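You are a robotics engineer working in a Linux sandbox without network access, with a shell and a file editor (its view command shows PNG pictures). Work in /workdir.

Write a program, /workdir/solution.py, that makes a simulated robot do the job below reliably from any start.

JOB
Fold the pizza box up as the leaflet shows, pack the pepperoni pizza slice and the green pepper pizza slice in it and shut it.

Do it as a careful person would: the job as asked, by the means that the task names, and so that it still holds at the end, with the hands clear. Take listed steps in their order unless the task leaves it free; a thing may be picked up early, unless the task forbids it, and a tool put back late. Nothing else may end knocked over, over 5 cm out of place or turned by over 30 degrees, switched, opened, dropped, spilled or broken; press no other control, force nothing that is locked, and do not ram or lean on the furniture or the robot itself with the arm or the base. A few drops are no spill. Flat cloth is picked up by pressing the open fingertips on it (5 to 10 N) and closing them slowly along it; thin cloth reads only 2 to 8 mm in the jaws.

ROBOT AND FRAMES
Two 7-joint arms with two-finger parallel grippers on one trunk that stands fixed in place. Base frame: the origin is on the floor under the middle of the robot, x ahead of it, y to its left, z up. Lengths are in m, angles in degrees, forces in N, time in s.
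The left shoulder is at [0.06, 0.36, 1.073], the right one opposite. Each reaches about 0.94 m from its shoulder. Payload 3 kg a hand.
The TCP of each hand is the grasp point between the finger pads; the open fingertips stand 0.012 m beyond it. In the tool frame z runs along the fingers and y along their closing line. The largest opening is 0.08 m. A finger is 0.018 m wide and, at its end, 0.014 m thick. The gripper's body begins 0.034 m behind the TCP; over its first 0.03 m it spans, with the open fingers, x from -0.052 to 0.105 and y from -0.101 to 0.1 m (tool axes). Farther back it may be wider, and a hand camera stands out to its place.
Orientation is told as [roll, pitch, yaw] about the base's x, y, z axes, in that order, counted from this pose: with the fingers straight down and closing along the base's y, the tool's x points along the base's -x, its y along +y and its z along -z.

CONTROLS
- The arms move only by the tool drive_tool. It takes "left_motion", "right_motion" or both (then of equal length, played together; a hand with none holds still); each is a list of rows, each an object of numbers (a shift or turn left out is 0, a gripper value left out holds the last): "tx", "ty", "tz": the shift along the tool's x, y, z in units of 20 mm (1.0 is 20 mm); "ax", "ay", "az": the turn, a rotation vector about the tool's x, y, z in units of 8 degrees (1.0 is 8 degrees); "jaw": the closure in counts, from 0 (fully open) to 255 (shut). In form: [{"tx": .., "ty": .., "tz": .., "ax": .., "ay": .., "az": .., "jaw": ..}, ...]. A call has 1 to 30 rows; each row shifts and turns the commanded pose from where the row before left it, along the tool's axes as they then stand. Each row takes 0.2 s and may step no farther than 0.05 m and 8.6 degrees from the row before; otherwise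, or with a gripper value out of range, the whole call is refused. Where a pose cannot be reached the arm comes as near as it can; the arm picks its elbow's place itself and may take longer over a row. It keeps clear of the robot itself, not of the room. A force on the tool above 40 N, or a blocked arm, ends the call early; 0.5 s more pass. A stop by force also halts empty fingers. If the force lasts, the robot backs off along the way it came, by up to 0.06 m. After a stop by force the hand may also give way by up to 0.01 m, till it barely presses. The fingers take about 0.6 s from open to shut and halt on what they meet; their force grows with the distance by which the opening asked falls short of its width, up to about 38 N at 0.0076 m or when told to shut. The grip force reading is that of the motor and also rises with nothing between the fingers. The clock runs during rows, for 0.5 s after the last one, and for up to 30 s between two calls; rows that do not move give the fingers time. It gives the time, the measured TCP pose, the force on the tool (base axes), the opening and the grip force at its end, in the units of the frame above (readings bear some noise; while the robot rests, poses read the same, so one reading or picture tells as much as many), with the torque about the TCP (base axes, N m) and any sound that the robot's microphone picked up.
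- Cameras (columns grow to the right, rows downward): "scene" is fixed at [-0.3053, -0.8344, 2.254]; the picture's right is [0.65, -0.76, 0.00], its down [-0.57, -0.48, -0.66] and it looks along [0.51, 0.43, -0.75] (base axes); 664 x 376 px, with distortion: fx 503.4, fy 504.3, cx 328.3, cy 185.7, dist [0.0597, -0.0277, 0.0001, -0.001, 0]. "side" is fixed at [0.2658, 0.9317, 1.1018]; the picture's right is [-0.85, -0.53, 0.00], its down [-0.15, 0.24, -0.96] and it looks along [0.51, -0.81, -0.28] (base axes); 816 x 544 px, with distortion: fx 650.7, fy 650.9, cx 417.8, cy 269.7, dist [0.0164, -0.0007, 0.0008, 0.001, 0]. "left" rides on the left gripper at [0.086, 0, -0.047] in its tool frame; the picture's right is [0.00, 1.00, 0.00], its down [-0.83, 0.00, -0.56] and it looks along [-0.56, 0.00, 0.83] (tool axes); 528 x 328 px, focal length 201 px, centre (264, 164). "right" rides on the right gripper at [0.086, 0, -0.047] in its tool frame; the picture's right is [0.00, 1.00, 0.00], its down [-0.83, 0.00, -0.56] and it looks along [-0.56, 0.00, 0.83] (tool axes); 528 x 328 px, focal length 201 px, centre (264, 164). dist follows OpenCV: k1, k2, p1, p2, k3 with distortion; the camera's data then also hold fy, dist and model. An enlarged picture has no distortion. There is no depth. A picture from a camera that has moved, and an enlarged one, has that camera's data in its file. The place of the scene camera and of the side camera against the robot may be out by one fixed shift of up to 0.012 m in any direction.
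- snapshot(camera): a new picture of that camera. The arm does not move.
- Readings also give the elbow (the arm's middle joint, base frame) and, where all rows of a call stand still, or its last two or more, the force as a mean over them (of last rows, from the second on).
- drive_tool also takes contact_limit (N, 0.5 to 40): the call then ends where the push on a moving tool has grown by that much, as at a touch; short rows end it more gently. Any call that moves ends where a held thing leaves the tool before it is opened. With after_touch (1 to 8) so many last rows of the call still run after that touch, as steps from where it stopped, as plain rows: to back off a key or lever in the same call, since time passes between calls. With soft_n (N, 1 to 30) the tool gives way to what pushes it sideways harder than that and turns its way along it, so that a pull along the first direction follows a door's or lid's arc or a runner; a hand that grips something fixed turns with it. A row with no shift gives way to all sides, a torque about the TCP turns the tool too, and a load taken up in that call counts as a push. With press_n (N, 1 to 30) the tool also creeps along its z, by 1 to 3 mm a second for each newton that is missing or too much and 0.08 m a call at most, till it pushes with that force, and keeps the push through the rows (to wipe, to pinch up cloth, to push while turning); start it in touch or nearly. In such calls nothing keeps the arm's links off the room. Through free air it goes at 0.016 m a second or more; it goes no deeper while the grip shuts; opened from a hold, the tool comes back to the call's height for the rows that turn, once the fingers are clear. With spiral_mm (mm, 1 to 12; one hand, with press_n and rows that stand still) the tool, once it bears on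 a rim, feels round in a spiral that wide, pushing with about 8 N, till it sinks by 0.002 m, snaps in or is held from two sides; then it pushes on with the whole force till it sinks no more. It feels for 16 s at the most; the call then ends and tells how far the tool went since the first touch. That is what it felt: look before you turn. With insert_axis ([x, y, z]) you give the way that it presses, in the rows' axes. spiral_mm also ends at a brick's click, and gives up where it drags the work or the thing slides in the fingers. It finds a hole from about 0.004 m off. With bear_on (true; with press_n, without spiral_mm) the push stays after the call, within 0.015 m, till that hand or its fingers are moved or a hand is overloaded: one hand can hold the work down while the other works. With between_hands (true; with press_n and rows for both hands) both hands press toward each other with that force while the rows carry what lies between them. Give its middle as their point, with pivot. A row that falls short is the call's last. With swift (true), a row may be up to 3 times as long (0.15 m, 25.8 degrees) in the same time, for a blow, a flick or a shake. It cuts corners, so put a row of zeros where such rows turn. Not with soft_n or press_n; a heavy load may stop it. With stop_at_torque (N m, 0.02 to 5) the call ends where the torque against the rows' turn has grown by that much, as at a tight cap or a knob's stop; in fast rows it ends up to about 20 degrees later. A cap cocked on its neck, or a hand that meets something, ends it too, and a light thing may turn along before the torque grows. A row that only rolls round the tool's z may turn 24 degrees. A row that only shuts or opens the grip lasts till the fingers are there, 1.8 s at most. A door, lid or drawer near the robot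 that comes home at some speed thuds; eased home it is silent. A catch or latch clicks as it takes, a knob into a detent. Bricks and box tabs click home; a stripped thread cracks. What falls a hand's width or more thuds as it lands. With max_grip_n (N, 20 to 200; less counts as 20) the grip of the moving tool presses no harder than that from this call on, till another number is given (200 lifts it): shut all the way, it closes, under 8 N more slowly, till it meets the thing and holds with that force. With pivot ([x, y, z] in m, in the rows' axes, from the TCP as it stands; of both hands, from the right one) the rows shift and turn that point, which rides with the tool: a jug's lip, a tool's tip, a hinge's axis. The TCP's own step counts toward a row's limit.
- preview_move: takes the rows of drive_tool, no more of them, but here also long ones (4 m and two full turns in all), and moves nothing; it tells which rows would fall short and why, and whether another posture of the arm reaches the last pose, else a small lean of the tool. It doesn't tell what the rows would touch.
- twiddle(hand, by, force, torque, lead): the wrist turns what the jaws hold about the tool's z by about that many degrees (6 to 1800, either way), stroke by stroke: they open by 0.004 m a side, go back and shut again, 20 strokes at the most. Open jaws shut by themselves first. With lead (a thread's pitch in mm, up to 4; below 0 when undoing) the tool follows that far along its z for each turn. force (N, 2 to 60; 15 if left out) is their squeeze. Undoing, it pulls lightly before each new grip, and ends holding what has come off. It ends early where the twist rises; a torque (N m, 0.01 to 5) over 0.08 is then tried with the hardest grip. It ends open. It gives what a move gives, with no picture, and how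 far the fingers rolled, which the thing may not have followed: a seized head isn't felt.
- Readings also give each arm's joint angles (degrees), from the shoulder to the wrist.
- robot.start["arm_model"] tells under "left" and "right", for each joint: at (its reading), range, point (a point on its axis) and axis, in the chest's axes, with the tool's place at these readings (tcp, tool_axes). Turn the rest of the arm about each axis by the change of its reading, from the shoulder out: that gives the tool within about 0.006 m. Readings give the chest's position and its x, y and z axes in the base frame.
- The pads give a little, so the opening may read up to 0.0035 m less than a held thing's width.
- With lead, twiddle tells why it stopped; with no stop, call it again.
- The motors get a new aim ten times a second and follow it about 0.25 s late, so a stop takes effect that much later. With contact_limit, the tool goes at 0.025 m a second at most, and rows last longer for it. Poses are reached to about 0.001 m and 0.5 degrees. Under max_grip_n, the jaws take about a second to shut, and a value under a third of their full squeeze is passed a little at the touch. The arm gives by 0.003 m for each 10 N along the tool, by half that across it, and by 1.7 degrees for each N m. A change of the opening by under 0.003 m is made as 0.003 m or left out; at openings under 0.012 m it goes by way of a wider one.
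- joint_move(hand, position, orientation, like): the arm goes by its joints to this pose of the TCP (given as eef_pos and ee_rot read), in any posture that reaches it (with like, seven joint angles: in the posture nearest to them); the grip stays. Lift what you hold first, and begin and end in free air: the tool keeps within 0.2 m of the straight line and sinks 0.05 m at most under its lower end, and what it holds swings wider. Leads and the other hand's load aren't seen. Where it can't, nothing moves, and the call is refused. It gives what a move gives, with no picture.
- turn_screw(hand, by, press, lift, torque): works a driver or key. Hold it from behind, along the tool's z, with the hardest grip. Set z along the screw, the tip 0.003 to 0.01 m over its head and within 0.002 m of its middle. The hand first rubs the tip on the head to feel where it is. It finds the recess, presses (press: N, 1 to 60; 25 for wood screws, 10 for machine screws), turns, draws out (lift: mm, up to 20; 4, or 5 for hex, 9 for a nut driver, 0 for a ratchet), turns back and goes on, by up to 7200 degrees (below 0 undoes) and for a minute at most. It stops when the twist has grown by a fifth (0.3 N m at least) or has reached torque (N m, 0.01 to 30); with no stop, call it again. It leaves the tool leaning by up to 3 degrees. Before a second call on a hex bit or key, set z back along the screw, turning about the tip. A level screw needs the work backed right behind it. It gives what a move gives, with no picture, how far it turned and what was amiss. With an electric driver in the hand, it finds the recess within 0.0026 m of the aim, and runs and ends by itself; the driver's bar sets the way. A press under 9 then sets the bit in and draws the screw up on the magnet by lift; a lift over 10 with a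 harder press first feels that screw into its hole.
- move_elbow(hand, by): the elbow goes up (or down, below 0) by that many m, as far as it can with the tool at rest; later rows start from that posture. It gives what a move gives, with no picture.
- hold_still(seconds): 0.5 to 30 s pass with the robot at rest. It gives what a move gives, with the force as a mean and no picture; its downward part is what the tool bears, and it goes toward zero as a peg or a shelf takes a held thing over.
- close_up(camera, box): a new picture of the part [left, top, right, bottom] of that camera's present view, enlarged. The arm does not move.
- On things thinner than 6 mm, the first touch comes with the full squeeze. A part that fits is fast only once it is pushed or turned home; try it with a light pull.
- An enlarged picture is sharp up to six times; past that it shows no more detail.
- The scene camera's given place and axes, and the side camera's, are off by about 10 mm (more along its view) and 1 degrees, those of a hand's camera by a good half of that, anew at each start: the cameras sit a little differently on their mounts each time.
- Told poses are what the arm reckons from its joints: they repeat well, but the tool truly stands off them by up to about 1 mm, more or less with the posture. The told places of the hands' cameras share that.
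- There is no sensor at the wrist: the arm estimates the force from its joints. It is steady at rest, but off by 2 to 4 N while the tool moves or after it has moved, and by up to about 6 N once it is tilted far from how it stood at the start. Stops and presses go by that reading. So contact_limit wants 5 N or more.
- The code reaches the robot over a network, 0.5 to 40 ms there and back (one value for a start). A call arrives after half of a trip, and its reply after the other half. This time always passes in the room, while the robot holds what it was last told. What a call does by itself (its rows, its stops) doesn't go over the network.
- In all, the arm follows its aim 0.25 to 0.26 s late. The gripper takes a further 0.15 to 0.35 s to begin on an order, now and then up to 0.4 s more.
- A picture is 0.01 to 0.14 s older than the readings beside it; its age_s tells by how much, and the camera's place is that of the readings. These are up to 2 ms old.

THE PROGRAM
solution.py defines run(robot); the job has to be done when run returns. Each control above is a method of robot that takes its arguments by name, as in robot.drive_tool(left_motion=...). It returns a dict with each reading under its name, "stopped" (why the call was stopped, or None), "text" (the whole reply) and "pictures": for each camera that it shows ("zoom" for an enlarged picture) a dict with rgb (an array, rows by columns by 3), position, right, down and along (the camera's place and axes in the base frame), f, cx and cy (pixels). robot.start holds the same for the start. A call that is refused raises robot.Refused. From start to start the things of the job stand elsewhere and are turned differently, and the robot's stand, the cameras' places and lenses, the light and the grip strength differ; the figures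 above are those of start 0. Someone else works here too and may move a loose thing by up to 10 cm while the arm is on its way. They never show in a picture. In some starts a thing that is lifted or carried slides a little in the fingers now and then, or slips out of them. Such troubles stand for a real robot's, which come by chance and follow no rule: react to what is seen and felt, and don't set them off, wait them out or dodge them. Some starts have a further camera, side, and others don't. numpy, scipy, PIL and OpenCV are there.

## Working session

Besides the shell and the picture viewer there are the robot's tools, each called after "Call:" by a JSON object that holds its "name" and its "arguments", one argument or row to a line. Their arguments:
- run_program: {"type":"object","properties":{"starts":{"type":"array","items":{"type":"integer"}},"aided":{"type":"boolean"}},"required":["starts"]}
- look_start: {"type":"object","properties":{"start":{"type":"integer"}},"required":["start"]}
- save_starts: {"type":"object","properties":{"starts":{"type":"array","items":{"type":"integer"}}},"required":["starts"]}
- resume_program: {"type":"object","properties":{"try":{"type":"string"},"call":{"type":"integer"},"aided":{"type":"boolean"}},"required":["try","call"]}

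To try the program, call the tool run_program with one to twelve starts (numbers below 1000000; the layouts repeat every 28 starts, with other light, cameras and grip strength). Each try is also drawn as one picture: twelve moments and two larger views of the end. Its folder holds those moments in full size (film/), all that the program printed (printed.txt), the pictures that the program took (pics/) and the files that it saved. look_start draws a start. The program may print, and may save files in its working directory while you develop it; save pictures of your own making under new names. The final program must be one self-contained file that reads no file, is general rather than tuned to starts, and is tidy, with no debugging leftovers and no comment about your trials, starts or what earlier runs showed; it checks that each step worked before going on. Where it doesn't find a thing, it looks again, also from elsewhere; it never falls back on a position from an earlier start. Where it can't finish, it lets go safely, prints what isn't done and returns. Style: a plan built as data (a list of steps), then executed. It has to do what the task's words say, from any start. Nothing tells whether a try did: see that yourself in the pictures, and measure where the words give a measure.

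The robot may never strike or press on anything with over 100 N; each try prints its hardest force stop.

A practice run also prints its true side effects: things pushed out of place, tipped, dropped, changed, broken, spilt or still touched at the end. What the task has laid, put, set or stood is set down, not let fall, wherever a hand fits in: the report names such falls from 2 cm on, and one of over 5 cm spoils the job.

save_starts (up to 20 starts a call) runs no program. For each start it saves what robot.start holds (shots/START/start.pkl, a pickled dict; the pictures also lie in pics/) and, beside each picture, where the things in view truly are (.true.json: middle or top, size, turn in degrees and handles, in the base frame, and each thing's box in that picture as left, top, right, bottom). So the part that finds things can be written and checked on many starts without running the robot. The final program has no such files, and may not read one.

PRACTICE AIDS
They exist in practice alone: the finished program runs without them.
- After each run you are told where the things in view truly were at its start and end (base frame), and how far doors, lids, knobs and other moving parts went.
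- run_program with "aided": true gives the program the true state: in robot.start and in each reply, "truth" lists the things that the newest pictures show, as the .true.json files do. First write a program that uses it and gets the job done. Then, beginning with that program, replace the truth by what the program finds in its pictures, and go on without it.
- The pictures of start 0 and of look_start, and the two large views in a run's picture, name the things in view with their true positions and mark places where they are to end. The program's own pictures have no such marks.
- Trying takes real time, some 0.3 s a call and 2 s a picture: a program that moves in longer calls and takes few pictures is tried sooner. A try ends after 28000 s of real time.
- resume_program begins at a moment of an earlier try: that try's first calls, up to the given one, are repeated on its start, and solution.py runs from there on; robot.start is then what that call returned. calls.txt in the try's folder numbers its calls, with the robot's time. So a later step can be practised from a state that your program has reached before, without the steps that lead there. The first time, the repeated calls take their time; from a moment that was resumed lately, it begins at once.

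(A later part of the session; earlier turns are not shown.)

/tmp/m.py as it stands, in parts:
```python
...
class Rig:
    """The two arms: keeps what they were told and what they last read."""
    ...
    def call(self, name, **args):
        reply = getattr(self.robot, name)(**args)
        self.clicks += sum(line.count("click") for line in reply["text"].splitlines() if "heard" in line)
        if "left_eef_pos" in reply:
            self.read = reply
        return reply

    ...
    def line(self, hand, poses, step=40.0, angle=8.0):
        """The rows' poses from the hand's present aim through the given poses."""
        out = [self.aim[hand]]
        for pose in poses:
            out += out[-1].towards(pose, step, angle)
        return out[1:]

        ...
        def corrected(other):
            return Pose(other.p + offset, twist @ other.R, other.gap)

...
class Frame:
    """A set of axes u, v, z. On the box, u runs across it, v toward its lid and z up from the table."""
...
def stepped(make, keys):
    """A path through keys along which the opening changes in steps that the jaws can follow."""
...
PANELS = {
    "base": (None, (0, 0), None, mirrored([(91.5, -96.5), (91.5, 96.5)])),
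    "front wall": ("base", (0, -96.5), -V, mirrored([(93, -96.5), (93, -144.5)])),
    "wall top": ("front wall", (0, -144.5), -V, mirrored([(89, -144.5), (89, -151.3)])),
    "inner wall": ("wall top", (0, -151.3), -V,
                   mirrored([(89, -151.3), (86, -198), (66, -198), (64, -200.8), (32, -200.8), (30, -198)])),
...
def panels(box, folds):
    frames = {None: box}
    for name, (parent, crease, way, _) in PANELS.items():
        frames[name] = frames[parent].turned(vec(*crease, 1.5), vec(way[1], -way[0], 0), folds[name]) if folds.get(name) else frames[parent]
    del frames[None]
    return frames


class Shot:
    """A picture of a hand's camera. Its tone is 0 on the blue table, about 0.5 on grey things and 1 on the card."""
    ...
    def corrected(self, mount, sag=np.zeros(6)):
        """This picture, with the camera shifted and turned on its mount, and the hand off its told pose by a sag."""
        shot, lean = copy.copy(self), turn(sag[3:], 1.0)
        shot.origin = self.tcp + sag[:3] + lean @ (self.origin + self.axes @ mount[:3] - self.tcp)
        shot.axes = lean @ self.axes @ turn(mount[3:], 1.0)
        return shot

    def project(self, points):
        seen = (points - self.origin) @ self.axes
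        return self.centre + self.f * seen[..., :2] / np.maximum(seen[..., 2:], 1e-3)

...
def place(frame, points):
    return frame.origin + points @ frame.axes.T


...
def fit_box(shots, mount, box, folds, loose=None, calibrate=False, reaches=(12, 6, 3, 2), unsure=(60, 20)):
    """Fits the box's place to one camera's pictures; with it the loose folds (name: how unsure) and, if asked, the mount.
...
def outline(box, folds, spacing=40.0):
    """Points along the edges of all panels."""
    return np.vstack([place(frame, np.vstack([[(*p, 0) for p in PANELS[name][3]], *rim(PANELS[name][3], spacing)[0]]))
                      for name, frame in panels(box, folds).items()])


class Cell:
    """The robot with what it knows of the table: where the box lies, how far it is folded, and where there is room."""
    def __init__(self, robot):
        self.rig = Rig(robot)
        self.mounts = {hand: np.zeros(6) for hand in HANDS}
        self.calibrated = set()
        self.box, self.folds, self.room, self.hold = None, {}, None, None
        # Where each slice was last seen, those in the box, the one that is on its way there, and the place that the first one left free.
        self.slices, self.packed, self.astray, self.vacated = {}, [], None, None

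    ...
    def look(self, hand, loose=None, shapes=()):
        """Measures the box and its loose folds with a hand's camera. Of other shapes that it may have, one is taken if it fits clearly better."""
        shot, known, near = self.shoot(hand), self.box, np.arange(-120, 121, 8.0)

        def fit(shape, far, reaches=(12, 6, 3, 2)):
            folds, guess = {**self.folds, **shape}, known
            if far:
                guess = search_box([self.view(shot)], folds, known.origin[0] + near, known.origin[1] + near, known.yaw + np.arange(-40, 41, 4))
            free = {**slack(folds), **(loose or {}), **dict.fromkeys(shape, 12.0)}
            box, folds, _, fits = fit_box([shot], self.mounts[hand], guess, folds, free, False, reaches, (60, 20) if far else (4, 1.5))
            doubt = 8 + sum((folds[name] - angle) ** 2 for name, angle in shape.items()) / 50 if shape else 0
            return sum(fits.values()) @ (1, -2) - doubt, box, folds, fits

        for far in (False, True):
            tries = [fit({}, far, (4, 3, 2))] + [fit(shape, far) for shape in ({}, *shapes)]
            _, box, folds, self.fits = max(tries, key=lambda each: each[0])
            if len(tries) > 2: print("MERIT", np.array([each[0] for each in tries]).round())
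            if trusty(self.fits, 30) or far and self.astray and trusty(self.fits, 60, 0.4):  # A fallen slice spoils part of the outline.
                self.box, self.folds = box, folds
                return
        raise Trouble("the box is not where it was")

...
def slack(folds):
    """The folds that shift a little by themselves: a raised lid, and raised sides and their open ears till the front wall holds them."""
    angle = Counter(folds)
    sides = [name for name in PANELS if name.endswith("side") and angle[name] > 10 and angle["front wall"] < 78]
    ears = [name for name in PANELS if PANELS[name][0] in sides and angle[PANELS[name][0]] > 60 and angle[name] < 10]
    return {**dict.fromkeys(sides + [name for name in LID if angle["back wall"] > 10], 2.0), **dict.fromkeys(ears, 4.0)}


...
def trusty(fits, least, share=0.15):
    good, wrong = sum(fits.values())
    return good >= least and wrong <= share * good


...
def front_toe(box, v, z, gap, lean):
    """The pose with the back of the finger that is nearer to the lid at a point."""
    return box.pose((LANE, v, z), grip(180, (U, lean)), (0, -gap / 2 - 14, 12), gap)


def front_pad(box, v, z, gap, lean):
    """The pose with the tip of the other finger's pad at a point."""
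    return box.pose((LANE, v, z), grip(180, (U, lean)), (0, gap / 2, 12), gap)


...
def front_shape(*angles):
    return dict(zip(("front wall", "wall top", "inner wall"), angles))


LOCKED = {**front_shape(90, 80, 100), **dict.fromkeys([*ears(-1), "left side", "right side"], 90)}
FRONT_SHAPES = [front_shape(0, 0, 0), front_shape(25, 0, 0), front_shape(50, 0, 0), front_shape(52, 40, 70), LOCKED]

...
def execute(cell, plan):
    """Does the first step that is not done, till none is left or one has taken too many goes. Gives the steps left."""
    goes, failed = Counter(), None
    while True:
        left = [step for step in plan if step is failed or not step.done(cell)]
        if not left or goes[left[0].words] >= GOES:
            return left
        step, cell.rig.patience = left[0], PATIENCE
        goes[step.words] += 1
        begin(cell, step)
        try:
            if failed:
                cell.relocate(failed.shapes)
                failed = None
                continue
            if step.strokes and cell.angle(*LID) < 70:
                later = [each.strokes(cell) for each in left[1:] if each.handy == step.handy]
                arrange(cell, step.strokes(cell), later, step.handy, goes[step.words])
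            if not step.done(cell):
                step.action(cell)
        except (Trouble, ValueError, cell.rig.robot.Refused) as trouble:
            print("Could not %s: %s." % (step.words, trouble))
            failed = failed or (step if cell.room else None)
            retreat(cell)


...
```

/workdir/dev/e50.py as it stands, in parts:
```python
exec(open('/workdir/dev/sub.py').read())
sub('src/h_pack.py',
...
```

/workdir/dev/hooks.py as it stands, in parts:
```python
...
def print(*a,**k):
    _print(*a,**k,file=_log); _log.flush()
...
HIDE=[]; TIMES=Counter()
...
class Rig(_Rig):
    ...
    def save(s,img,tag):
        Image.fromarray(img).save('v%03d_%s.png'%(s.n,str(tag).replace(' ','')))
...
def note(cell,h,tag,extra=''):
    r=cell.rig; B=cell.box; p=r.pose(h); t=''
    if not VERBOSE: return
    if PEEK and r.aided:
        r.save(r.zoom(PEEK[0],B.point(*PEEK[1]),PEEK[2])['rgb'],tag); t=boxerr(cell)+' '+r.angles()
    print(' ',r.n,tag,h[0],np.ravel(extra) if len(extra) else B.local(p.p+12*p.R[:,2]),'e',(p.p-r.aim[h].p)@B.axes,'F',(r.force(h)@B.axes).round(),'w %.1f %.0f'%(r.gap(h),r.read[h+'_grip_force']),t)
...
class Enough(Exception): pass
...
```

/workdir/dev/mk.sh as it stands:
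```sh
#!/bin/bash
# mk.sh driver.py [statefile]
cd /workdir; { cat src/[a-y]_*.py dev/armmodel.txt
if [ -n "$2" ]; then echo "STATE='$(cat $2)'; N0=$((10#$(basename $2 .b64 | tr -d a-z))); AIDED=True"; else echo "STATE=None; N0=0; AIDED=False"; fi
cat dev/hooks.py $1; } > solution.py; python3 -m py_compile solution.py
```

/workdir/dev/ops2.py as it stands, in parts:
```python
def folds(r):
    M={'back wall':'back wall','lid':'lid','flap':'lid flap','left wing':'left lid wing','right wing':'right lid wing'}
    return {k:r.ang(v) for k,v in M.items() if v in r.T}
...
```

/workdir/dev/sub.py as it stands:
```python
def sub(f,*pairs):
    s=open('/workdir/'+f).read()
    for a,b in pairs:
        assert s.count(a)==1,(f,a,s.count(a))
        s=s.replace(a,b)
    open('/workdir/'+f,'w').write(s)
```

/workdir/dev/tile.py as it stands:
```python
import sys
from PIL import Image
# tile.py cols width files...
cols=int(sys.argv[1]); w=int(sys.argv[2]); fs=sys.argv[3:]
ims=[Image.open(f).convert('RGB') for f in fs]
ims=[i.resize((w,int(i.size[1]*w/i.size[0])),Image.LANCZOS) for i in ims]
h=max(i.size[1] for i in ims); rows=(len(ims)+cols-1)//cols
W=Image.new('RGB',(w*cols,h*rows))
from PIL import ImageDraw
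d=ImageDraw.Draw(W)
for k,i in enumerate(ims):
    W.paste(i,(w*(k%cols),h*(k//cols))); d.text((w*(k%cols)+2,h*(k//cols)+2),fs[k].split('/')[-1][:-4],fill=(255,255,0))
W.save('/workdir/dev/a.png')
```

```bash
cd /workdir && p=runs/130_start1009/pics; python3 dev/tile.py 3 528 $p/265_left.png $p/296_left.png $p/299_left.png $p/312_left.png $p/261_right.png; ls runs/130_start1009 | grep -v state | tail -12 | tr '\n' ' '; cat > dev/y05.py <<'E'
GOES=3
_begin=begin
def begin(cell,step):
    global VERBOSE,PEEK
    VERBOSE='roll' in step.words; PEEK=('scene',(0,-100,40),130)
    if 'raise' in step.words: raise Enough()
    _begin(cell,step)
_play=Rig.play
CELL=[]
_roll=roll_front
def play(s,paths,*o):
    if CELL and list(paths)==['right'] and len(paths['right'])>25:
        p=paths['right']
        for k in range(0,len(p),5):
            _play(s,{'right':p[k:k+5]},*o); note(CELL[0],'right','k%d'%k)
    else: _play(s,paths,*o)
Rig.play=play
_curl=curl_front
def curl_front(cell,*a):
    _curl(cell,*a); CELL[:]=[cell]
E
dev/mk.sh dev/y05.py runs/130_start1009/state223.b64
```

```text
shot205.pkl shot212.pkl shot223.pkl shot227.pkl shot255.pkl shot258.pkl shot267.pkl shot270.pkl shot279.pkl shot282.pkl shot291.pkl solution.py 
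```

View /workdir/dev/a.png

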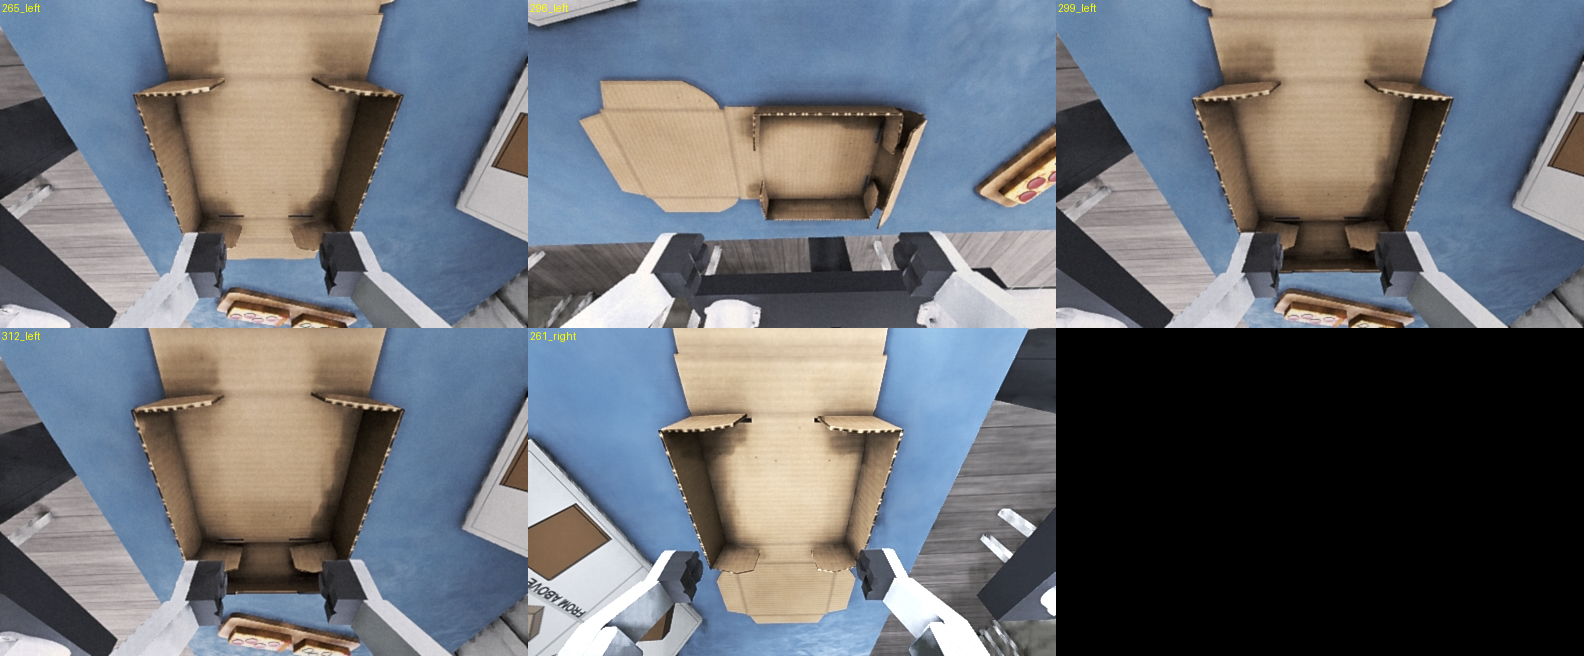

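Call:
{"name": "resume_program", "arguments": {
  "try": "130_start1009",
  "call": 223,
  "aided": true
}}

```text
start 1009: the program ran to its end; ended at 550 s after 59 calls; force stops 0; side effects: none; picture: runs/131_start1009/film.png
truly, at the start (base frame, m): pizza box middle [0.642, 0.086, 0.741], turned -3.0 degrees; pepperoni pizza slice middle [0.617, -0.292, 0.761], turned -115.0 degrees; pizza box inside top [0.642, 0.088, 0.743], turned -3.0 degrees; green pepper pizza slice middle [0.758, -0.368, 0.761], turned -120.0 degrees; serving board middle [0.688, -0.33, 0.746], turned -118.0 degrees; pizza box left side middle [0.526, 0.092, 0.741], turned to 0.0 degrees (shut 90.0, open 0.0); pizza box left front ear middle [0.521, -0.03, 0.741], turned to -0.0 degrees (shut 90.0, open 0.0); pizza box left back ear middle [0.532, 0.212, 0.741], turned to 0.0 degrees (shut 90.0, open 0.0); pizza box inner wall middle [0.633, -0.089, 0.741], turned to 0.0 degrees (shut 90.0, open 0.0); pizza box wall top middle [0.635, -0.062, 0.741], turned to -0.0 degrees (shut 90.0, open 0.0); pizza box front wall middle [0.636, -0.034, 0.741], turned to -0.0 degrees (shut 90.0, open 0.0); pizza box back wall middle [0.648, 0.207, 0.741], turned to -0.0 degrees (shut 90.0, open 0.0)
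truly, at the end (base frame, m): pizza box middle [0.65, 0.09, 0.741], turned -2.0 degrees; pepperoni pizza slice middle [0.617, -0.292, 0.761], turned -115.0 degrees; pizza box inside top [0.65, 0.091, 0.743], turned -2.0 degrees; green pepper pizza slice middle [0.758, -0.368, 0.761], turned -120.0 degrees; pizza box wall top middle [0.646, -0.004, 0.79], turned to 79.9 degrees (shut 90.0, open 0.0); pizza box inner wall middle [0.646, 0.0, 0.767], turned to 99.1 degrees (shut 90.0, open 0.0); pizza box front wall middle [0.646, -0.007, 0.766], turned to 89.5 degrees (shut 90.0, open 0.0); pizza box left front ear middle [0.584, -0.001, 0.766], turned to 89.6 degrees (shut 90.0, open 0.0); pizza box right front ear middle [0.709, -0.006, 0.766], turned to 89.6 degrees (shut 90.0, open 0.0); pizza box left side middle [0.558, 0.093, 0.766], turned to 89.7 degrees (shut 90.0, open 0.0); pizza box right side middle [0.742, 0.086, 0.766], turned to 88.7 degrees (shut 90.0, open 0.0); pizza box left back ear middle [0.589, 0.188, 0.766], turned to 84.9 degrees (shut 90.0, open 0.0); pizza box right back ear middle [0.719, 0.183, 0.766], turned to 83.8 degrees (shut 90.0, open 0.0); pizza box back wall middle [0.655, 0.21, 0.741], turned to 0.0 degrees (shut 90.0, open 0.0); pizza box lid middle [0.659, 0.326, 0.741], turned to -0.0 degrees (shut 90.0, open 0.0); pizza box left lid wing middle [0.553, 0.333, 0.742], turned to 0.0 degrees (shut 90.0, open 0.0)
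truly, parts that move: pizza box left side turns from 90 (shut) to 0 (open) degrees: 0 at the start, 0 to 138.9 on the way, 89.7 at the end; pizza box left front ear turns from 90 (shut) to 0 (open) degrees: -0 at the start, -9.2 to 147.5 on the way, 89.6 at the end; pizza box left back ear turns from 90 (shut) to 0 (open) degrees: 0 at the start, -9.1 to 143.7 on the way, 84.9 at the end; pizza box inner wall turns from 90 (shut) to 0 (open) degrees: 0 at the start, 0 to 109.9 on the way, 99.1 at the end; pizza box wall top turns from 90 (shut) to 0 (open) degrees: -0 at the start, -0 to 95.3 on the way, 79.9 at the end; pizza box front wall turns from 90 (shut) to 0 (open) degrees: -0 at the start, -0.1 to 91.4 on the way, 89.5 at the end; pizza box back wall turns from 90 (shut) to 0 (open) degrees: -0 at the start, -0.4 to 0.2 on the way, 0 at the end; pizza box left lid wing turns from 90 (shut) to 0 (open) degrees: 0 at the start, 0 to 0 on the way, 0 at the end
```

```bash
cd /workdir && cut -c1-210 runs/131_start1009/log.txt | sed -e 's/Lbear=[0-9]* //; s/Rbear=[0-9]* //' | head -30; grep -n "def play" -A42 src/a_base.py | cut -c1-190; grep -n "^def stepped" -A8 src/*.py | cut -c1-190;  grep -n "^def between" -A10 src/*.py | cut -c1-190
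```

```text
STATE 223 roll the front wall over the ears and lock it
LOOK 227 l [649.  89.  -3.] moved 1.4 err [-0.3  0.8 -0.1] [83  1] Lfear=86 Lside=78 Rfear=86 Rside=79 | Lbear=85 Lfear=87 Lside=78 Rbear=84 Rfear=85 Rside=79
  235 near r [ -50.3 -224.8   26.1] e [-0.3 -0.5 -0.7] F [1. 1. 1.] w 20.5 0 err [ 1.8 -0.3 -0.2] Lfear=87 Lside=76 Rfear=85 Rside=79
  237 edge r [ -49.3 -218.7   26.8] e [ 0.7 -1.9  0. ] F [ 1. -3.  3.] w 19.6 0 err [ 1.5 -2.4 -0.3] Lfear=87 Lside=76 Rfear=85 Rside=79
  240 down r [ -48.3 -206.3   26.8] e [ 1.6 -3.3  1. ] F [ 1. -7.  4.] w 18.9 0 err [-0.9 -4.5 -0.4] fwall=12 innerwall=11 Lfear=87 Lside=90 Rfear=85 Rside=79 walltop=12
  242 up r [ -50.5 -121.1   82. ] e [-0.5 -0.9  0.2] F [ 2. -1.  4.] w 20.2 0 err [-1.1 -3.9 -0.7] fwall=82 innerwall=7 Lfear=89 Lside=90 Rfear=88 Rside=79 walltop=8
  244 over r [-49.7 -95.1  51.9] e [ 0.3 -0.3  2.3] F [0. 2. 7.] w 58.9 2 err [-1.5 -3.9 -0.5] fwall=91 innerwall=13 Lfear=99 Lside=90 Rfear=96 Rside=79 walltop=38
  246 k0 r [-49.8 -91.2  52.4] e [ 0.2 -1.9  2. ] F [-0. -1.  7.] w 50.4 0 err [-1.9 -3.7 -0.8] fwall=91 innerwall=12 Lfear=108 Lside=90 Rfear=98 Rside=80 walltop=42
  248 k5 r [-49.5 -86.3  52.9] e [ 0.5 -2.5  2.1] F [-1. -4.  6.] w 40.9 0 err [-1.9 -3.7 -0.8] fwall=91 innerwall=12 Lfear=112 Lside=90 Rfear=99 Rside=80 walltop=47
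  250 k10 r [-49.1 -82.3  50.5] e [ 0.8 -2.9  2.6] F [-1. -7.  8.] w 40.9 0 err [-1.9 -3.7 -0.8] fwall=91 innerwall=20 Lfear=113 Lside=90 Rfear=99 Rside=83 walltop=55
  252 k15 r [-48.3 -78.3  46. ] e [ 1.6 -1.   3.7] F [ 3. -3. 11.] w 41.2 0 err [-1.9 -3.7 -0.8] fwall=91 innerwall=48 Lfear=106 Lside=90 Rfear=97 Rside=84 walltop=51
  254 k20 r [-49.7 -77.   35.9] e [0.2 0.7 1.6] F [0. 2. 5.] w 38.0 0 err [-1.9 -3.5 -0.8] fwall=89 innerwall=57 Lfear=90 Lside=90 Rfear=92 Rside=86 walltop=66
  256 k25 r [-49.8 -80.7  25.4] e [0.2 1.  1.4] F [-0.  3.  6.] w 34.3 1 err [-1.9 -3.5 -0.8] fwall=88 innerwall=57 Lfear=90 Lside=90 Rfear=89 Rside=88 walltop=83
  258 k30 r [-50.3 -84.7  18.5] e [-0.3  0.6  1. ] F [1. 2. 4.] w 27.6 1 err [-1.5 -2.9 -0.5] fwall=88 innerwall=60 Lfear=90 Lside=90 Rfear=90 Rside=90 walltop=94
  260 k35 r [-50.7 -85.8  15.7] e [-0.8  2.1  2.7] F [-2.  5.  6.] w 22.8 3 err [-1.2 -1.7 -0.2] fwall=89 innerwall=64 Lfear=90 Lside=90 Rfear=90 Rside=90 walltop=95
  261 rolled r [-50.7 -85.8  15.7] e [-0.8  2.1  2.7] F [-2.  5.  6.] w 22.8 3 err [-1.4 -1.7 -0.4] fwall=89 innerwall=64 Lfear=90 Lside=90 Rfear=90 Rside=90 walltop=95
  265 (-91, 23, 12) r [-50.4 -89.6  16. ] e [-0.4 -0.3  1.4] F [1. 4. 4.] w 14.7 20 err [-1.6 -1.5 -0.4] fwall=89 innerwall=98 Lfear=90 Lside=90 Rfear=90 Rside=88 walltop=74
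  267 (-93, 24, 24) r [-50.7 -89.6  16.4] e [-0.7  0.2  0.3] F [-1.  5.  3.] w 16.6 21 err [-1.2 -0.7 -0.2] fwall=90 innerwall=110 Lfear=90 Lside=90 Rfear=90 Rside=88 walltop=70
SOUND 268 heard: click, click
  269 (-93, 22, 10) r [-50.6 -91.2  14.4] e [-0.6  0.4  0.8] F [-1.  5.  3.] w 12.0 13 err [-1.2 -0.7 -0.2] fwall=90 innerwall=100 Lfear=90 Lside=90 Rfear=90 Rside=89 walltop=80
LOOK 282 r [650.  90.  -2.] moved 2.2 err [ 0.1 -0.1  0.3] [167   0] fwall=89 innerwall=100 Lfear=90 Lside=90 Rfear=90 Rside=90 walltop=80 | fwall=90 innerwall=99 Lbear=85 Lfear=90 Lside=90 Rb
ENOUGH
184:    def play(self, paths, carrying=False):
185-        """Plays one path of poses for each given hand. Card that springs out of the jaws ends it only if it is being carried."""
186-        n = max(map(len, paths.values()))
187-        paths = {h: path + [path[-1]] * (n - len(path)) for h, path in paths.items()}
188-        parts = {h: path[:30] for h, path in paths.items()}
189-        reply = self.call("drive_tool", **{h + "_motion": self.rows(h, part) for h, part in parts.items()})
190-        self.aim.update({h: part[-1] for h, part in parts.items()})
191-        if "held thing" in (reply["stopped"] or "") and self.patience > 0 and not carrying:
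192-            row = min(int(re.search(r"row (\d+)", reply["stopped"]).group(1)), n - 1)
193-            rest = {h: paths[h][row:] if h in paths else [self.aim[h].shifted(0)] for h in HANDS}
194-            self.aim, self.patience = {h: self.pose(h) for h in HANDS}, self.patience - 1
195-            self.play({h: self.line(h, path[:1], 10, 4) for h, path in rest.items()})
196-            return self.play({h: rest[h] for h in paths})
197-        self.confirm(reply, paths)
198-        if n > 30:
199-            self.play({h: path[30:] for h, path in paths.items()}, carrying)
200-
201-    def confirm(self, reply, hands):
202-        if reply["stopped"]:
203-            self.aim = {h: self.pose(h) for h in HANDS}
204-            raise Stopped(reply["stopped"])
205-        if "out of reach" in reply["text"]:
206-            self.aim.update({h: self.pose(h) for h in hands})
207-            raise Trouble("a pose was out of reach")
208-
209-    def move(self, hand, *poses, step=40.0, angle=8.0, carrying=False):
210-        self.play({hand: self.line(hand, poses, step, angle)}, carrying)
211-
212-    def shift(self, hand, by, gap=None, step=40.0):
213-        self.move(hand, self.aim[hand].shifted(by, gap), step=step)
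214-
215-    def jaws(self, hand, gap, rows=3):
216-        self.play({hand: [self.aim[hand].shifted(0, gap)] * rows})
217-
218-    def wait(self, seconds):
219-        self.call("hold_still", seconds=seconds)
220-
221-    def postures(self, hand, poses, swivel=15.0, margin=4.0):
222-        """Joint angles for poses that follow each other, with the elbow up and out, and the worst miss."""
223-        best = ([], np.inf)
224-        for order in (-1, 1):
225-            angles, misses = [None], []
226-            for pose in poses[::order]:
src/a_base.py:320:def stepped(make, keys):
src/a_base.py-321-    """A path through keys along which the opening changes in steps that the jaws can follow."""
src/a_base.py-322-    path = []
src/a_base.py-323-    for a, b in zip(np.array(keys, float), np.array(keys[1:], float)):
src/a_base.py-324-        first, last = make(*a), make(*b)
src/a_base.py-325-        n = max(1, round(abs(first.gap - last.gap) / 4), int(np.linalg.norm(first.p - last.p) / 12))
src/a_base.py-326-        for k in range(1, n + 1):
src/a_base.py-327-            path += [make(*(a + (b - a) * (k - lag) / n)).shifted(0, make(*(a + (b - a) * k / n)).gap) for lag in (0.7, 0.3, 0)]
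src/a_base.py-328-    return path
src/a_base.py:314:def between(keys, step):
src/a_base.py-315-    """Rows of numbers from key to key, changing by no more than a step."""
src/a_base.py-316-    keys = np.array(keys, float)
src/a_base.py-317-    return [a + (b - a) * k for a, b in zip(keys, keys[1:]) for k in np.linspace(0, 1, int(np.max(np.abs(b - a) / step)) + 2)[1:]]
src/a_base.py-318-
src/a_base.py-319-
src/a_base.py-320-def stepped(make, keys):
src/a_base.py-321-    """A path through keys along which the opening changes in steps that the jaws can follow."""
src/a_base.py-322-    path = []
src/a_base.py-323-    for a, b in zip(np.array(keys, float), np.array(keys[1:], float)):
src/a_base.py-324-        first, last = make(*a), make(*b)
```

```bash
cd /workdir && sed -n 140p dev/hooks.py | cut -c230-600; sed -n 36,180p src/c_see.py | cut -c1-200; ls dev/*.py | tr '\n' ' '
```

```text
p,mount=s.mounts[hand],box=(s.box.origin,s.box.axes),folds=dict(s.folds),true=T and (T.origin,T.axes),T=dict(s.rig.T),n=s.rig.n,bare=np.packbits(shot.bare)),open('shot%03d.pkl'%s.rig.n,'wb'))


def rim(outline, spacing):
    """Points along an outline, each with the direction of its edge."""
    points, ways = [], []
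    for a, b in zip(outline, outline[1:] + outline[:1]):
        a, b = vec(*a, 0), vec(*b, 0)
        length = np.linalg.norm(b - a)
        n = int(length / spacing + 0.4)
        points += [a + (b - a) * (k + 0.5) / n for k in range(n)]
        ways += [(b - a) / length] * n
    return np.array(points), np.array(ways)


RIMS = {name: rim(outline, 7.0) for name, (_, _, _, outline) in PANELS.items()}


def place(frame, points):
    return frame.origin + points @ frame.axes.T


def match_outline(shot, box, folds, reach):
    """Pairs points on the outline of the box as it should look with the card-to-table edges within some pixels of them."""
    frames = panels(box, folds)
    cover = np.zeros(3 * np.array(shot.tone.shape), np.uint8)
    corners = {}
    for name, frame in frames.items():
        solid = np.array([(u, v, z) for z in (0, CARD) for u, v in PANELS[name][3]], float)
        corners[name] = np.clip(shot.project(place(frame, solid)), -3000, 3000)
        for face in np.split(corners[name], 2):
            cv2.fillPoly(cover, [np.int32(face * 48)], 1, shift=4)
    steps = np.arange(-reach - 4, reach + 4.1, 0.5)
    matches = []
    for name, frame in frames.items():
        points, ways = RIMS[name]
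        low, high = (shot.project(place(frame, points + Z * z)) for z in (0, CARD))
        along = shot.project(place(frame, points + ways)) - low
        normal = along[:, ::-1] * (1, -1) / (np.linalg.norm(along, axis=1)[:, None] + 1e-9)
        normal *= np.sign(((low - corners[name].mean(axis=0)) * normal).sum(axis=1))[:, None]
        top = ((high - low) * normal).sum(axis=1) > 0
        pixel = np.where(top[:, None], high, low)
        free = sum(shot.sample(cover, 3 * (pixel + k * normal), 1) for k in (0.7, 1.5, 2.5, 5)) == 0
        lines = pixel[:, None] + steps[:, None] * normal[:, None]
        tone, step = shot.sample(shot.tone, lines), shot.sample(shot.step, lines, 0)
        edge = (np.minimum(tone[:, :-16], tone[:, 2:-14]) > 0.72) & (np.maximum(tone[:, 14:-2], tone[:, 16:]) < 0.3)
        edge &= shot.sample(shot.bare, lines[:, 8:-8], 0) > 0
        drop = (step[:, 7:-9] - step[:, 9:-7]) * edge / (1 + (steps[8:-8] / reach) ** 2)
        inside, outside = pixel - 2.5 * normal, pixel + 3 * normal
        wrong = free & (shot.sample(cover, 3 * inside, 0) > 0) & (shot.sample(shot.bare, outside, 0) > 0)
        wrong &= (shot.sample(shot.tone, inside) < 0.3) | (shot.sample(shot.tone, outside) > 0.85)
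        found, offsets = free & (drop.max(axis=1) > 5), []
        for profile, k in zip(step[found], drop[found].argmax(axis=1) + 8):
            fall = np.maximum(profile[k - 4:k + 4] - profile[k - 3:k + 5], 0) ** 2
            offsets.append(fall @ (steps[k - 4:k + 4] + 0.25) / fall.sum())
        matches.append((name, (points + np.outer(top, Z * CARD))[found], pixel[found] + normal[found] * np.array(offsets)[:, None],
                        normal[found], wrong.sum()))
    return matches


def fit_box(shots, mount, box, folds, loose=None, calibrate=False, reaches=(12, 6, 3, 2), unsure=(60, 20)):
    """Fits the box's place to one camera's pictures; with it the loose folds (name: how unsure) and, if asked, the mount.

    Gives the box, its folds, the mount, and for each panel how many outline points fit and how many are plainly wrong.
    """
    loose = loose or {}
    stands = [next(k for k, other in enumerate(shots) if np.linalg.norm(other.tcp - shot.tcp) < 3) for shot in shots]
    stands = np.unique(stands, return_inverse=True)[1]
    start = np.r_[box.origin[:2], box.yaw, [folds.get(name, 0.0) for name in loose], mount, np.zeros(6 * stands.max() + 6)]
    spread = np.r_[unsure[0], unsure, list(loose.values()), vec(6, 6, 6, 0.6, 0.6, 0.6) * (1 if calibrate else 1e-3),
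                   [0.4, 0.4, 0.6, 0.2, 0.2, 0.1] * (stands.max() + 1)]

    def unpack(x):
        x = start + x * spread
        sixes = x[3 + len(loose):].reshape(-1, 6)
        views = [shot.corrected(sixes[0], sixes[1 + k]) for shot, k in zip(shots, stands)]
        return Frame((*x[:2], box.origin[2]), x[2]), {**folds, **dict(zip(loose, x[3:]))}, sixes[0], views

    def misses(x, matches):
        at, bent, _, views = unpack(x)
        frames = panels(at, bent)
        return [(name, ((view.project(place(frames[name], points)) - pixels) * normals).sum(axis=1), wrong)
                for view, found in zip(views, matches) for name, points, pixels, normals, wrong in found]

    def cost(x, matches, scale):
        miss = np.concatenate([each for _, each, _ in misses(x, matches)])
        return np.r_[np.sign(miss) * np.sqrt(np.log1p((miss / scale) ** 2)), x]

    x = np.zeros(len(start))
    for reach in reaches:
        at, bent, _, views = unpack(x)
        matches = [match_outline(view, at, bent, reach) for view in views]
        x = least_squares(cost, x, args=(matches, reach / 4), method="lm", max_nfev=8 * len(x)).x
    fits = {name: np.zeros(2, int) for name in PANELS}
    for name, miss, wrong in misses(x, matches):
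        fits[name] += (np.abs(miss) < 1.2).sum(), wrong
    return (*unpack(x)[:3], fits)


def search_box(shots, folds, xs, ys, yaws):
    """The place on a grid at which the box covers the most card and the least table, with table all round it."""
    flat = Frame((0, 0, 0), 0)
    inner, plan = [], np.zeros((800, 800), np.uint8)
    for name, (_, _, _, outline) in PANELS.items():
        frame, points = panel(flat, name, folds), rim(outline, 45.0 if name != "wall top" else 999.0)[0].reshape(-1, 3)
        middle = vec(*np.mean(outline, axis=0), 0)
        inner += list(place(frame, points + 10 * (middle - points) / np.linalg.norm(middle - points, axis=1)[:, None]))
        cv2.fillPoly(plan, [np.int32(place(frame, np.array([(*p, 0) for p in outline]))[:, :2] + 400)], 1)
    ring = max(cv2.findContours(cv2.dilate(plan, np.ones((25, 25))), cv2.RETR_EXTERNAL, cv2.CHAIN_APPROX_NONE)[0], key=len)[::30, 0] - 400.0
    points = np.vstack([inner, np.c_[ring, np.zeros(len(ring))]])
    weights = np.r_[np.ones(len(inner)), -0.5 * np.ones(len(ring))] / len(inner)
    maps = [cv2.GaussianBlur(np.float32(shot.tone > 0.75) - np.float32(shot.tone < 0.25), (0, 0), 2) for shot in shots]
    grid = np.array([(x, y, TABLE) for x in xs for y in ys])
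    best = []
    for yaw in yaws:
        placed = grid[:, None] + points @ turn(Z, yaw).T
        score = sum(shot.sample(image, shot.project(placed), 0) for shot, image in zip(shots, maps)) @ weights
        best.append((score.max(), Frame(grid[score.argmax()], yaw)))
    return max(best, key=lambda each: each[0])[1]


def top_view(shot, image, frame, us, vs, outside):
    """A picture as it lies on a level plane: rows along the frame's u, columns along its v."""
    u, v = np.meshgrid(us, vs, indexing="ij")
    return shot.sample(image, shot.project(place(frame, np.dstack([u, v, 0 * u]))), outside)


HUES = np.float32([(0, 1, 0), (1.5, -1.5, 0), (0, 0.7, -0.7)])


def slice_pattern(name, step):
    """The top of a slice in a dark margin: cheese, four toppings in a zigzag, sauce and crust."""
    image = np.full((121, 273, 3), (140, 105, 65), np.float32)
    image[7:114, 7:266] = 190, 80, 55
    image[7:114, 7:222] = 245, 235, 165
    image[14:107, 234:258] = 228, 172, 95
    for k in range(4):
        if name == "pepperoni":
            cv2.circle(image, (42 + 50 * k, 60 + 17 * (-1) ** k), 25, (185, 80, 78), -1)
        else:
            cv2.circle(image, (42 + 50 * k, 60 - 17 * (-1) ** k), 23, (95, 110, 55), 6)
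    frame = (np.arange(-(half // step), half // step + 1) * step * 2 + 2 * half for half in (30, 68))
    rows, columns = (np.int32(each) for each in frame)
    return np.ascontiguousarray(cv2.GaussianBlur(image, (0, 0), 1.5 * step)[rows][:, columns])


dev/an11.py dev/an12.py dev/e1.py dev/e10.py dev/e11.py dev/e12.py dev/e13.py dev/e14.py dev/e15.py dev/e16.py dev/e17.py dev/e18.py dev/e19.py dev/e2.py dev/e20.py dev/e21.py dev/e22.py dev/e23.py dev/e24.py dev/e25.py dev/e3.py dev/e30.py dev/e31.py dev/e32.py dev/e33.py dev/e34.py dev/e35.py dev/e36.py dev/e37.py dev/e38.py dev/e39.py dev/e4.py dev/e40.py dev/e41.py dev/e42.py dev/e43.py dev/e44.py dev/e45.py dev/e46.py dev/e47.py dev/e48.py dev/e49.py dev/e5.py dev/e50.py dev/e6.py dev/e7.py dev/e8.py dev/e9.py dev/final.py dev/fitc.py dev/full.py dev/full2.py dev/hooks.py dev/lay.py dev/layouts.py dev/lib0.py dev/lib1.py dev/lint.py dev/offl.py dev/ops.py dev/ops2.py dev/p1.py dev/p2.py dev/p3.py dev/p4.py dev/p5.py dev/q1.py dev/q10.py dev/q2.py dev/q20.py dev/q3.py dev/q4.py dev/q5.py dev/q6.py dev/q7.py dev/q8.py dev/rect.py dev/shots.py dev/sub.py dev/summ.py dev/t2.py dev/t3.py dev/t_ik.py dev/tile.py dev/v1.py dev/v10.py dev/v2.py dev/v3.py dev/v4.py dev/v5.py dev/v6.py dev/v7.py dev/v8.py dev/v9.py dev/vs.py dev/w1.py dev/x80.py dev/x81.py dev/x82.py dev/x90.py dev/x91.py dev/x92.py dev/x93.py dev/x94.py dev/x95.py dev/x96.py dev/x97.py dev/x98.py dev/x99.py dev/y01.py dev/y02.py dev/y03.py dev/y04.py dev/y05.py 
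```

```bash
cd /workdir && cat src/[a-y]_*.py > /tmp/m.py; cat > /tmp/t.py <<'E'
exec(open('/tmp/m.py').read())
import pickle,sys
from PIL import Image
np.set_printoptions(suppress=True,precision=1,linewidth=200)
def load(f):
    d=pickle.load(open(f,'rb')); s=Shot(d['hand'],d['pic'],d['tcp']); s.bare=np.unpackbits(d['bare'])[:s.tone.size].reshape(s.tone.shape); return s,d
ims=[]
for n in (258,270,282):
    s,d=load('/workdir/runs/130_start1009/shot%d.pkl'%n); B=Frame(*d['box']); F=d['folds']
    print(n,B.origin,B.yaw,{k:round(v) for k,v in F.items()})
    print('   true',{k:round(t['now']) for k,t in d['T'].items() if 'now' in t and abs(t['now'])>2}, d['true'] and d['true'][0])
    for free in (slack(F),{**slack(F),'front wall':3,'wall top':8,'inner wall':8}):
      for reaches in ((4,3,2),(12,6,3,2)):
        b,f,_,fits=fit_box([s],d['mount'],B,F,free,False,reaches,(4,1.5))
        print('  ',b.origin[:2],sum(fits.values()),{k:tuple(map(int,v)) for k,v in fits.items() if v[1]},{k:round(f[k]) for k in free})
    v=s.corrected(d['mount']); im=cv2.resize(np.uint8(s.rgb),None,fx=2,fy=2)
    for name,fr in panels(B,F).items():
        cv2.polylines(im,[np.int32(2*v.project(place(fr,np.array([(*p,0) for p in PANELS[name][3]],float))))],True,(255,0,0),1)
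    ims.append(im[:,200:860])
Image.fromarray(np.hstack(ims[:2])).save('/workdir/dev/a.png')
E
python3 /tmp/t.py
```

```text
258 [647.5  88.1 740. ] -2.7128221182359065 {'left side': 84, 'left front ear': 86, 'left back ear': 86, 'right side': 78, 'right front ear': 86, 'right back ear': 86, 'front wall': 50, 'wall top': 37, 'inner wall': 82}
   true {'left side': 82, 'left front ear': 87, 'left back ear': 85, 'inner wall': 47, 'wall top': 36, 'front wall': 52, 'right back ear': 84, 'right side': 83, 'right front ear': 85} [647.6  86.6 740. ]
   [647.1  87.7] [67 28] {'wall top': (0, 11), 'inner wall': (0, 16), 'back wall': (13, 1)} {'left side': 82, 'right side': 82}
   [647.   87.7] [67 23] {'wall top': (0, 6), 'inner wall': (0, 16), 'back wall': (13, 1)} {'left side': 83, 'right side': 82}
   [647.1  87.7] [67 28] {'wall top': (0, 11), 'inner wall': (0, 16), 'back wall': (13, 1)} {'left side': 82, 'right side': 82, 'front wall': 50, 'wall top': 37, 'inner wall': 82}
   [647.1  87.7] [67 23] {'wall top': (0, 6), 'inner wall': (0, 16), 'back wall': (13, 1)} {'left side': 82, 'right side': 82, 'front wall': 50, 'wall top': 37, 'inner wall': 82}
270 [647.5  88.6 740. ] -2.6999537425545888 {'left side': 85, 'left front ear': 86, 'left back ear': 86, 'right side': 77, 'right front ear': 86, 'right back ear': 86, 'front wall': 50, 'wall top': 37, 'inner wall': 82}
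   true {'left side': 82, 'left front ear': 87, 'left back ear': 85, 'inner wall': 47, 'wall top': 36, 'front wall': 52, 'right back ear': 84, 'right side': 83, 'right front ear': 85} [647.6  86.6 740. ]
   [647.2  87.3] [71 18] {'wall top': (0, 3), 'inner wall': (0, 15)} {'left side': 82, 'right side': 82}
   [647.1  87.3] [71 16] {'wall top': (0, 1), 'inner wall': (0, 15)} {'left side': 82, 'right side': 82}
   [647.2  87.3] [71 18] {'wall top': (0, 3), 'inner wall': (0, 15)} {'left side': 82, 'right side': 82, 'front wall': 50, 'wall top': 37, 'inner wall': 82}
   [647.1  87.3] [71 16] {'wall top': (0, 1), 'inner wall': (0, 15)} {'left side': 82, 'right side': 82, 'front wall': 50, 'wall top': 37, 'inner wall': 82}
282 [647.1  88.1 740. ] -2.726181022659248 {'left side': 86, 'left front ear': 86, 'left back ear': 86, 'right side': 77, 'right front ear': 86, 'right back ear': 86, 'front wall': 50, 'wall top': 37, 'inner wall': 82}
   true {'left side': 82, 'left front ear': 87, 'left back ear': 85, 'inner wall': 47, 'wall top': 36, 'front wall': 52, 'right back ear': 84, 'right side': 83, 'right front ear': 85} [647.6  86.6 740. ]
   [647.3  87.4] [71 26] {'wall top': (0, 11), 'inner wall': (0, 15)} {'left side': 82, 'right side': 82}
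   [647.3  87.4] [71 26] {'wall top': (0, 11), 'inner wall': (0, 15)} {'left side': 82, 'right side': 82}
   [647.3  87.4] [71 26] {'wall top': (0, 11), 'inner wall': (0, 15)} {'left side': 82, 'right side': 82, 'front wall': 50, 'wall top': 37, 'inner wall': 82}
   [647.3  87.4] [71 26] {'wall top': (0, 11), 'inner wall': (0, 15)} {'left side': 82, 'right side': 82, 'front wall': 50, 'wall top': 37, 'inner wall': 82}
```

View /workdir/dev/a.png

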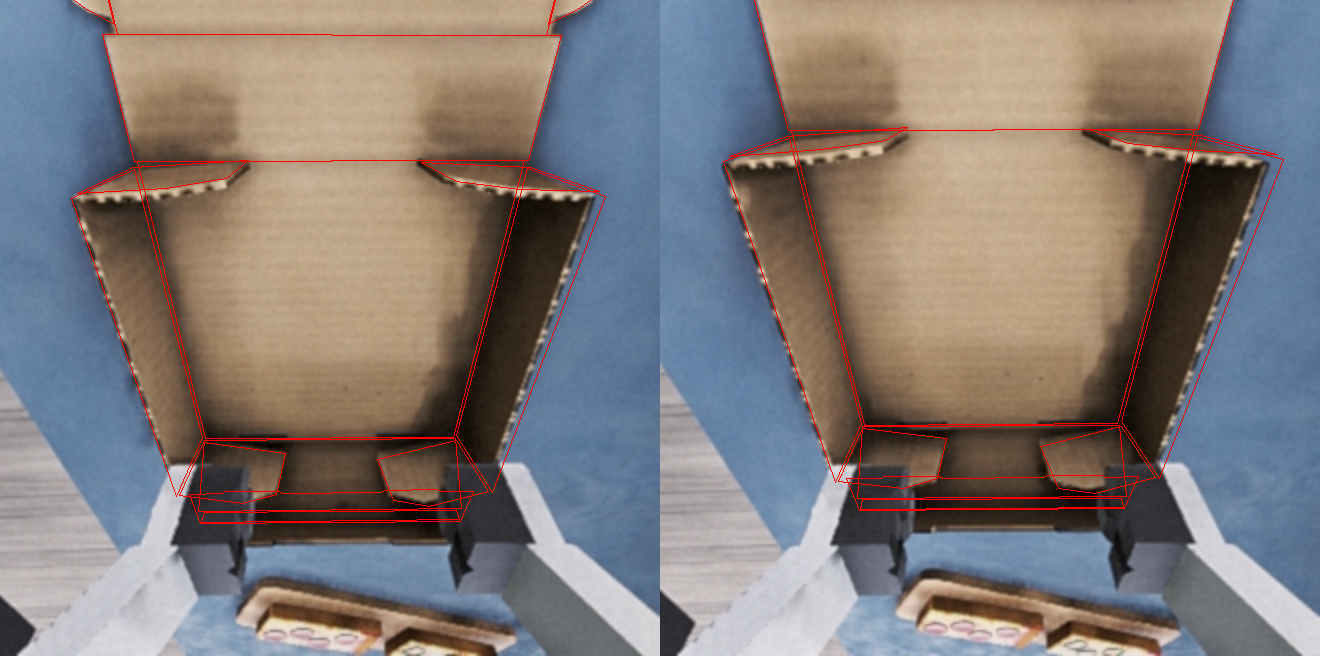

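```bash
cd /workdir && python3 - <<'E'
exec(open('/workdir/dev/sub.py').read())
sub('src/f_tray.py',('''FRONT_SHAPES = [front_shape(0, 0, 0), front_shape(25, 0, 0), front_shape(50, 0, 0), front_shape(52, 40, 70), LOCKED]''',
'''FRONT_SHAPES = [front_shape(*angles) for angles in ((0, 0, 0), (25, 0, 0), (50, 0, 0), (52, 36, 45), (52, 40, 70))] + [LOCKED]'''))
sub('src/d_cell.py',
('''        self.box, self.folds, self.room, self.hold = None, {}, None, None
''','''        self.box, self.folds, self.room, self.hold, self.mishandled = None, {}, None, None, False
'''),
('''        for far in (False, True):
            tries = [fit({}, far, (4, 3, 2))] + [fit(shape, far) for shape in ({}, *shapes)]
''','''        tries, spoilt = [], self.astray or self.mishandled  # A fallen slice or a half-made fold spoils part of the outline.
        for far in (False, True):
            tries += [fit({}, far, (4, 3, 2))] + [fit(shape, far) for shape in ({}, *shapes)]
'''),
('''far and self.astray and trusty(self.fits, 60, 0.4):  # A fallen slice spoils part of the outline.''','''far and spoilt and trusty(self.fits, 60, 0.45):'''))
sub('src/i_plan.py',('''        goes[step.words] += 1
''','''        goes[step.words] += 1
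        cell.mishandled = goes[step.words] > 2
'''))
E
cat src/[a-y]_*.py > /tmp/m.py; cat > /tmp/t.py <<'E'
exec(open('/tmp/m.py').read())
import pickle,sys
np.set_printoptions(suppress=True,precision=2,linewidth=200)
def load(f):
    d=pickle.load(open(f,'rb')); s=Shot(d['hand'],d['pic'],d['tcp']); s.bare=np.unpackbits(d['bare'])[:s.tone.size].reshape(s.tone.shape); return s,d
def look(f,loose=None,shapes=()):
    s,d=load(f); c=Cell.__new__(Cell); c.box=Frame(*d['box']); c.folds=d['folds']; c.mounts={d['hand']:d['mount']}; c.astray=None; c.mishandled=False; c.shoot=lambda h:s
    c.look(d['hand'],loose,shapes); print(c.box.origin,c.box.yaw,sum(c.fits.values()),{k:round(v) for k,v in c.folds.items()})
look('/workdir/runs/130_start1009/shot227.pkl')
look('/workdir/runs/130_start1009/shot255.pkl',None,FRONT_SHAPES)
E
python3 /tmp/t.py
```

```text
[648.91  88.96 740.  ] -2.544627203536801 [85  2] {'left side': 78, 'left front ear': 86, 'left back ear': 86, 'right side': 79, 'right front ear': 86, 'right back ear': 86}
MERIT [ 89.  90.  77. 112. 123. 234. 219.  83.]
[647.42  88.16 740.  ] -2.718051546705176 [245   1] {'left side': 84, 'left front ear': 86, 'left back ear': 86, 'right side': 78, 'right front ear': 86, 'right back ear': 86, 'front wall': 49, 'wall top': 41, 'inner wall': 45}
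```

```bash
cd /workdir && cat > dev/y06.py <<'E'
def run(robot):
    global VERBOSE,PEEK
    cell=Cell(robot); rig=cell.rig; rig.n=239; VERBOSE=1; PEEK=('scene',(-20,-100,40),110); HIDE[:]=['back']
    box=cell.box=Frame((648.91,88.96,740),-2.5446)
    keys = [(-118, 32, 58, 38), (-98, 38, 42, 38), (-98, 38, 42, 18), (-98, 37, 42, 0), (-98.5, 28, 38, 0), (-99, 20, 30, 0), (-99, 13, 22, 0)]
    rig.aim['right']=front_toe(box,-61,76,58,38)
    path=rig.line('right',stepped(lambda *key: front_pad(box, *key), keys),10,4)
    print(len(path)); rig.aim['right']=path[29]
    note(cell,'right','at30')
    rig.save(rig.call('snapshot',camera='right')['pictures']['right']['rgb'],'r')
    for k in range(30,len(path),3):
        try: rig.play({'right':path[k:k+3]})
        except Trouble as t: print(t)
        note(cell,'right','k%d %s'%(k,path[k].gap))
        rig.save(rig.call('snapshot',camera='right')['pictures']['right']['rgb'],'r')
E
dev/mk.sh dev/y06.py runs/130_start1009/state223.b64
```

```text
(no output)
```

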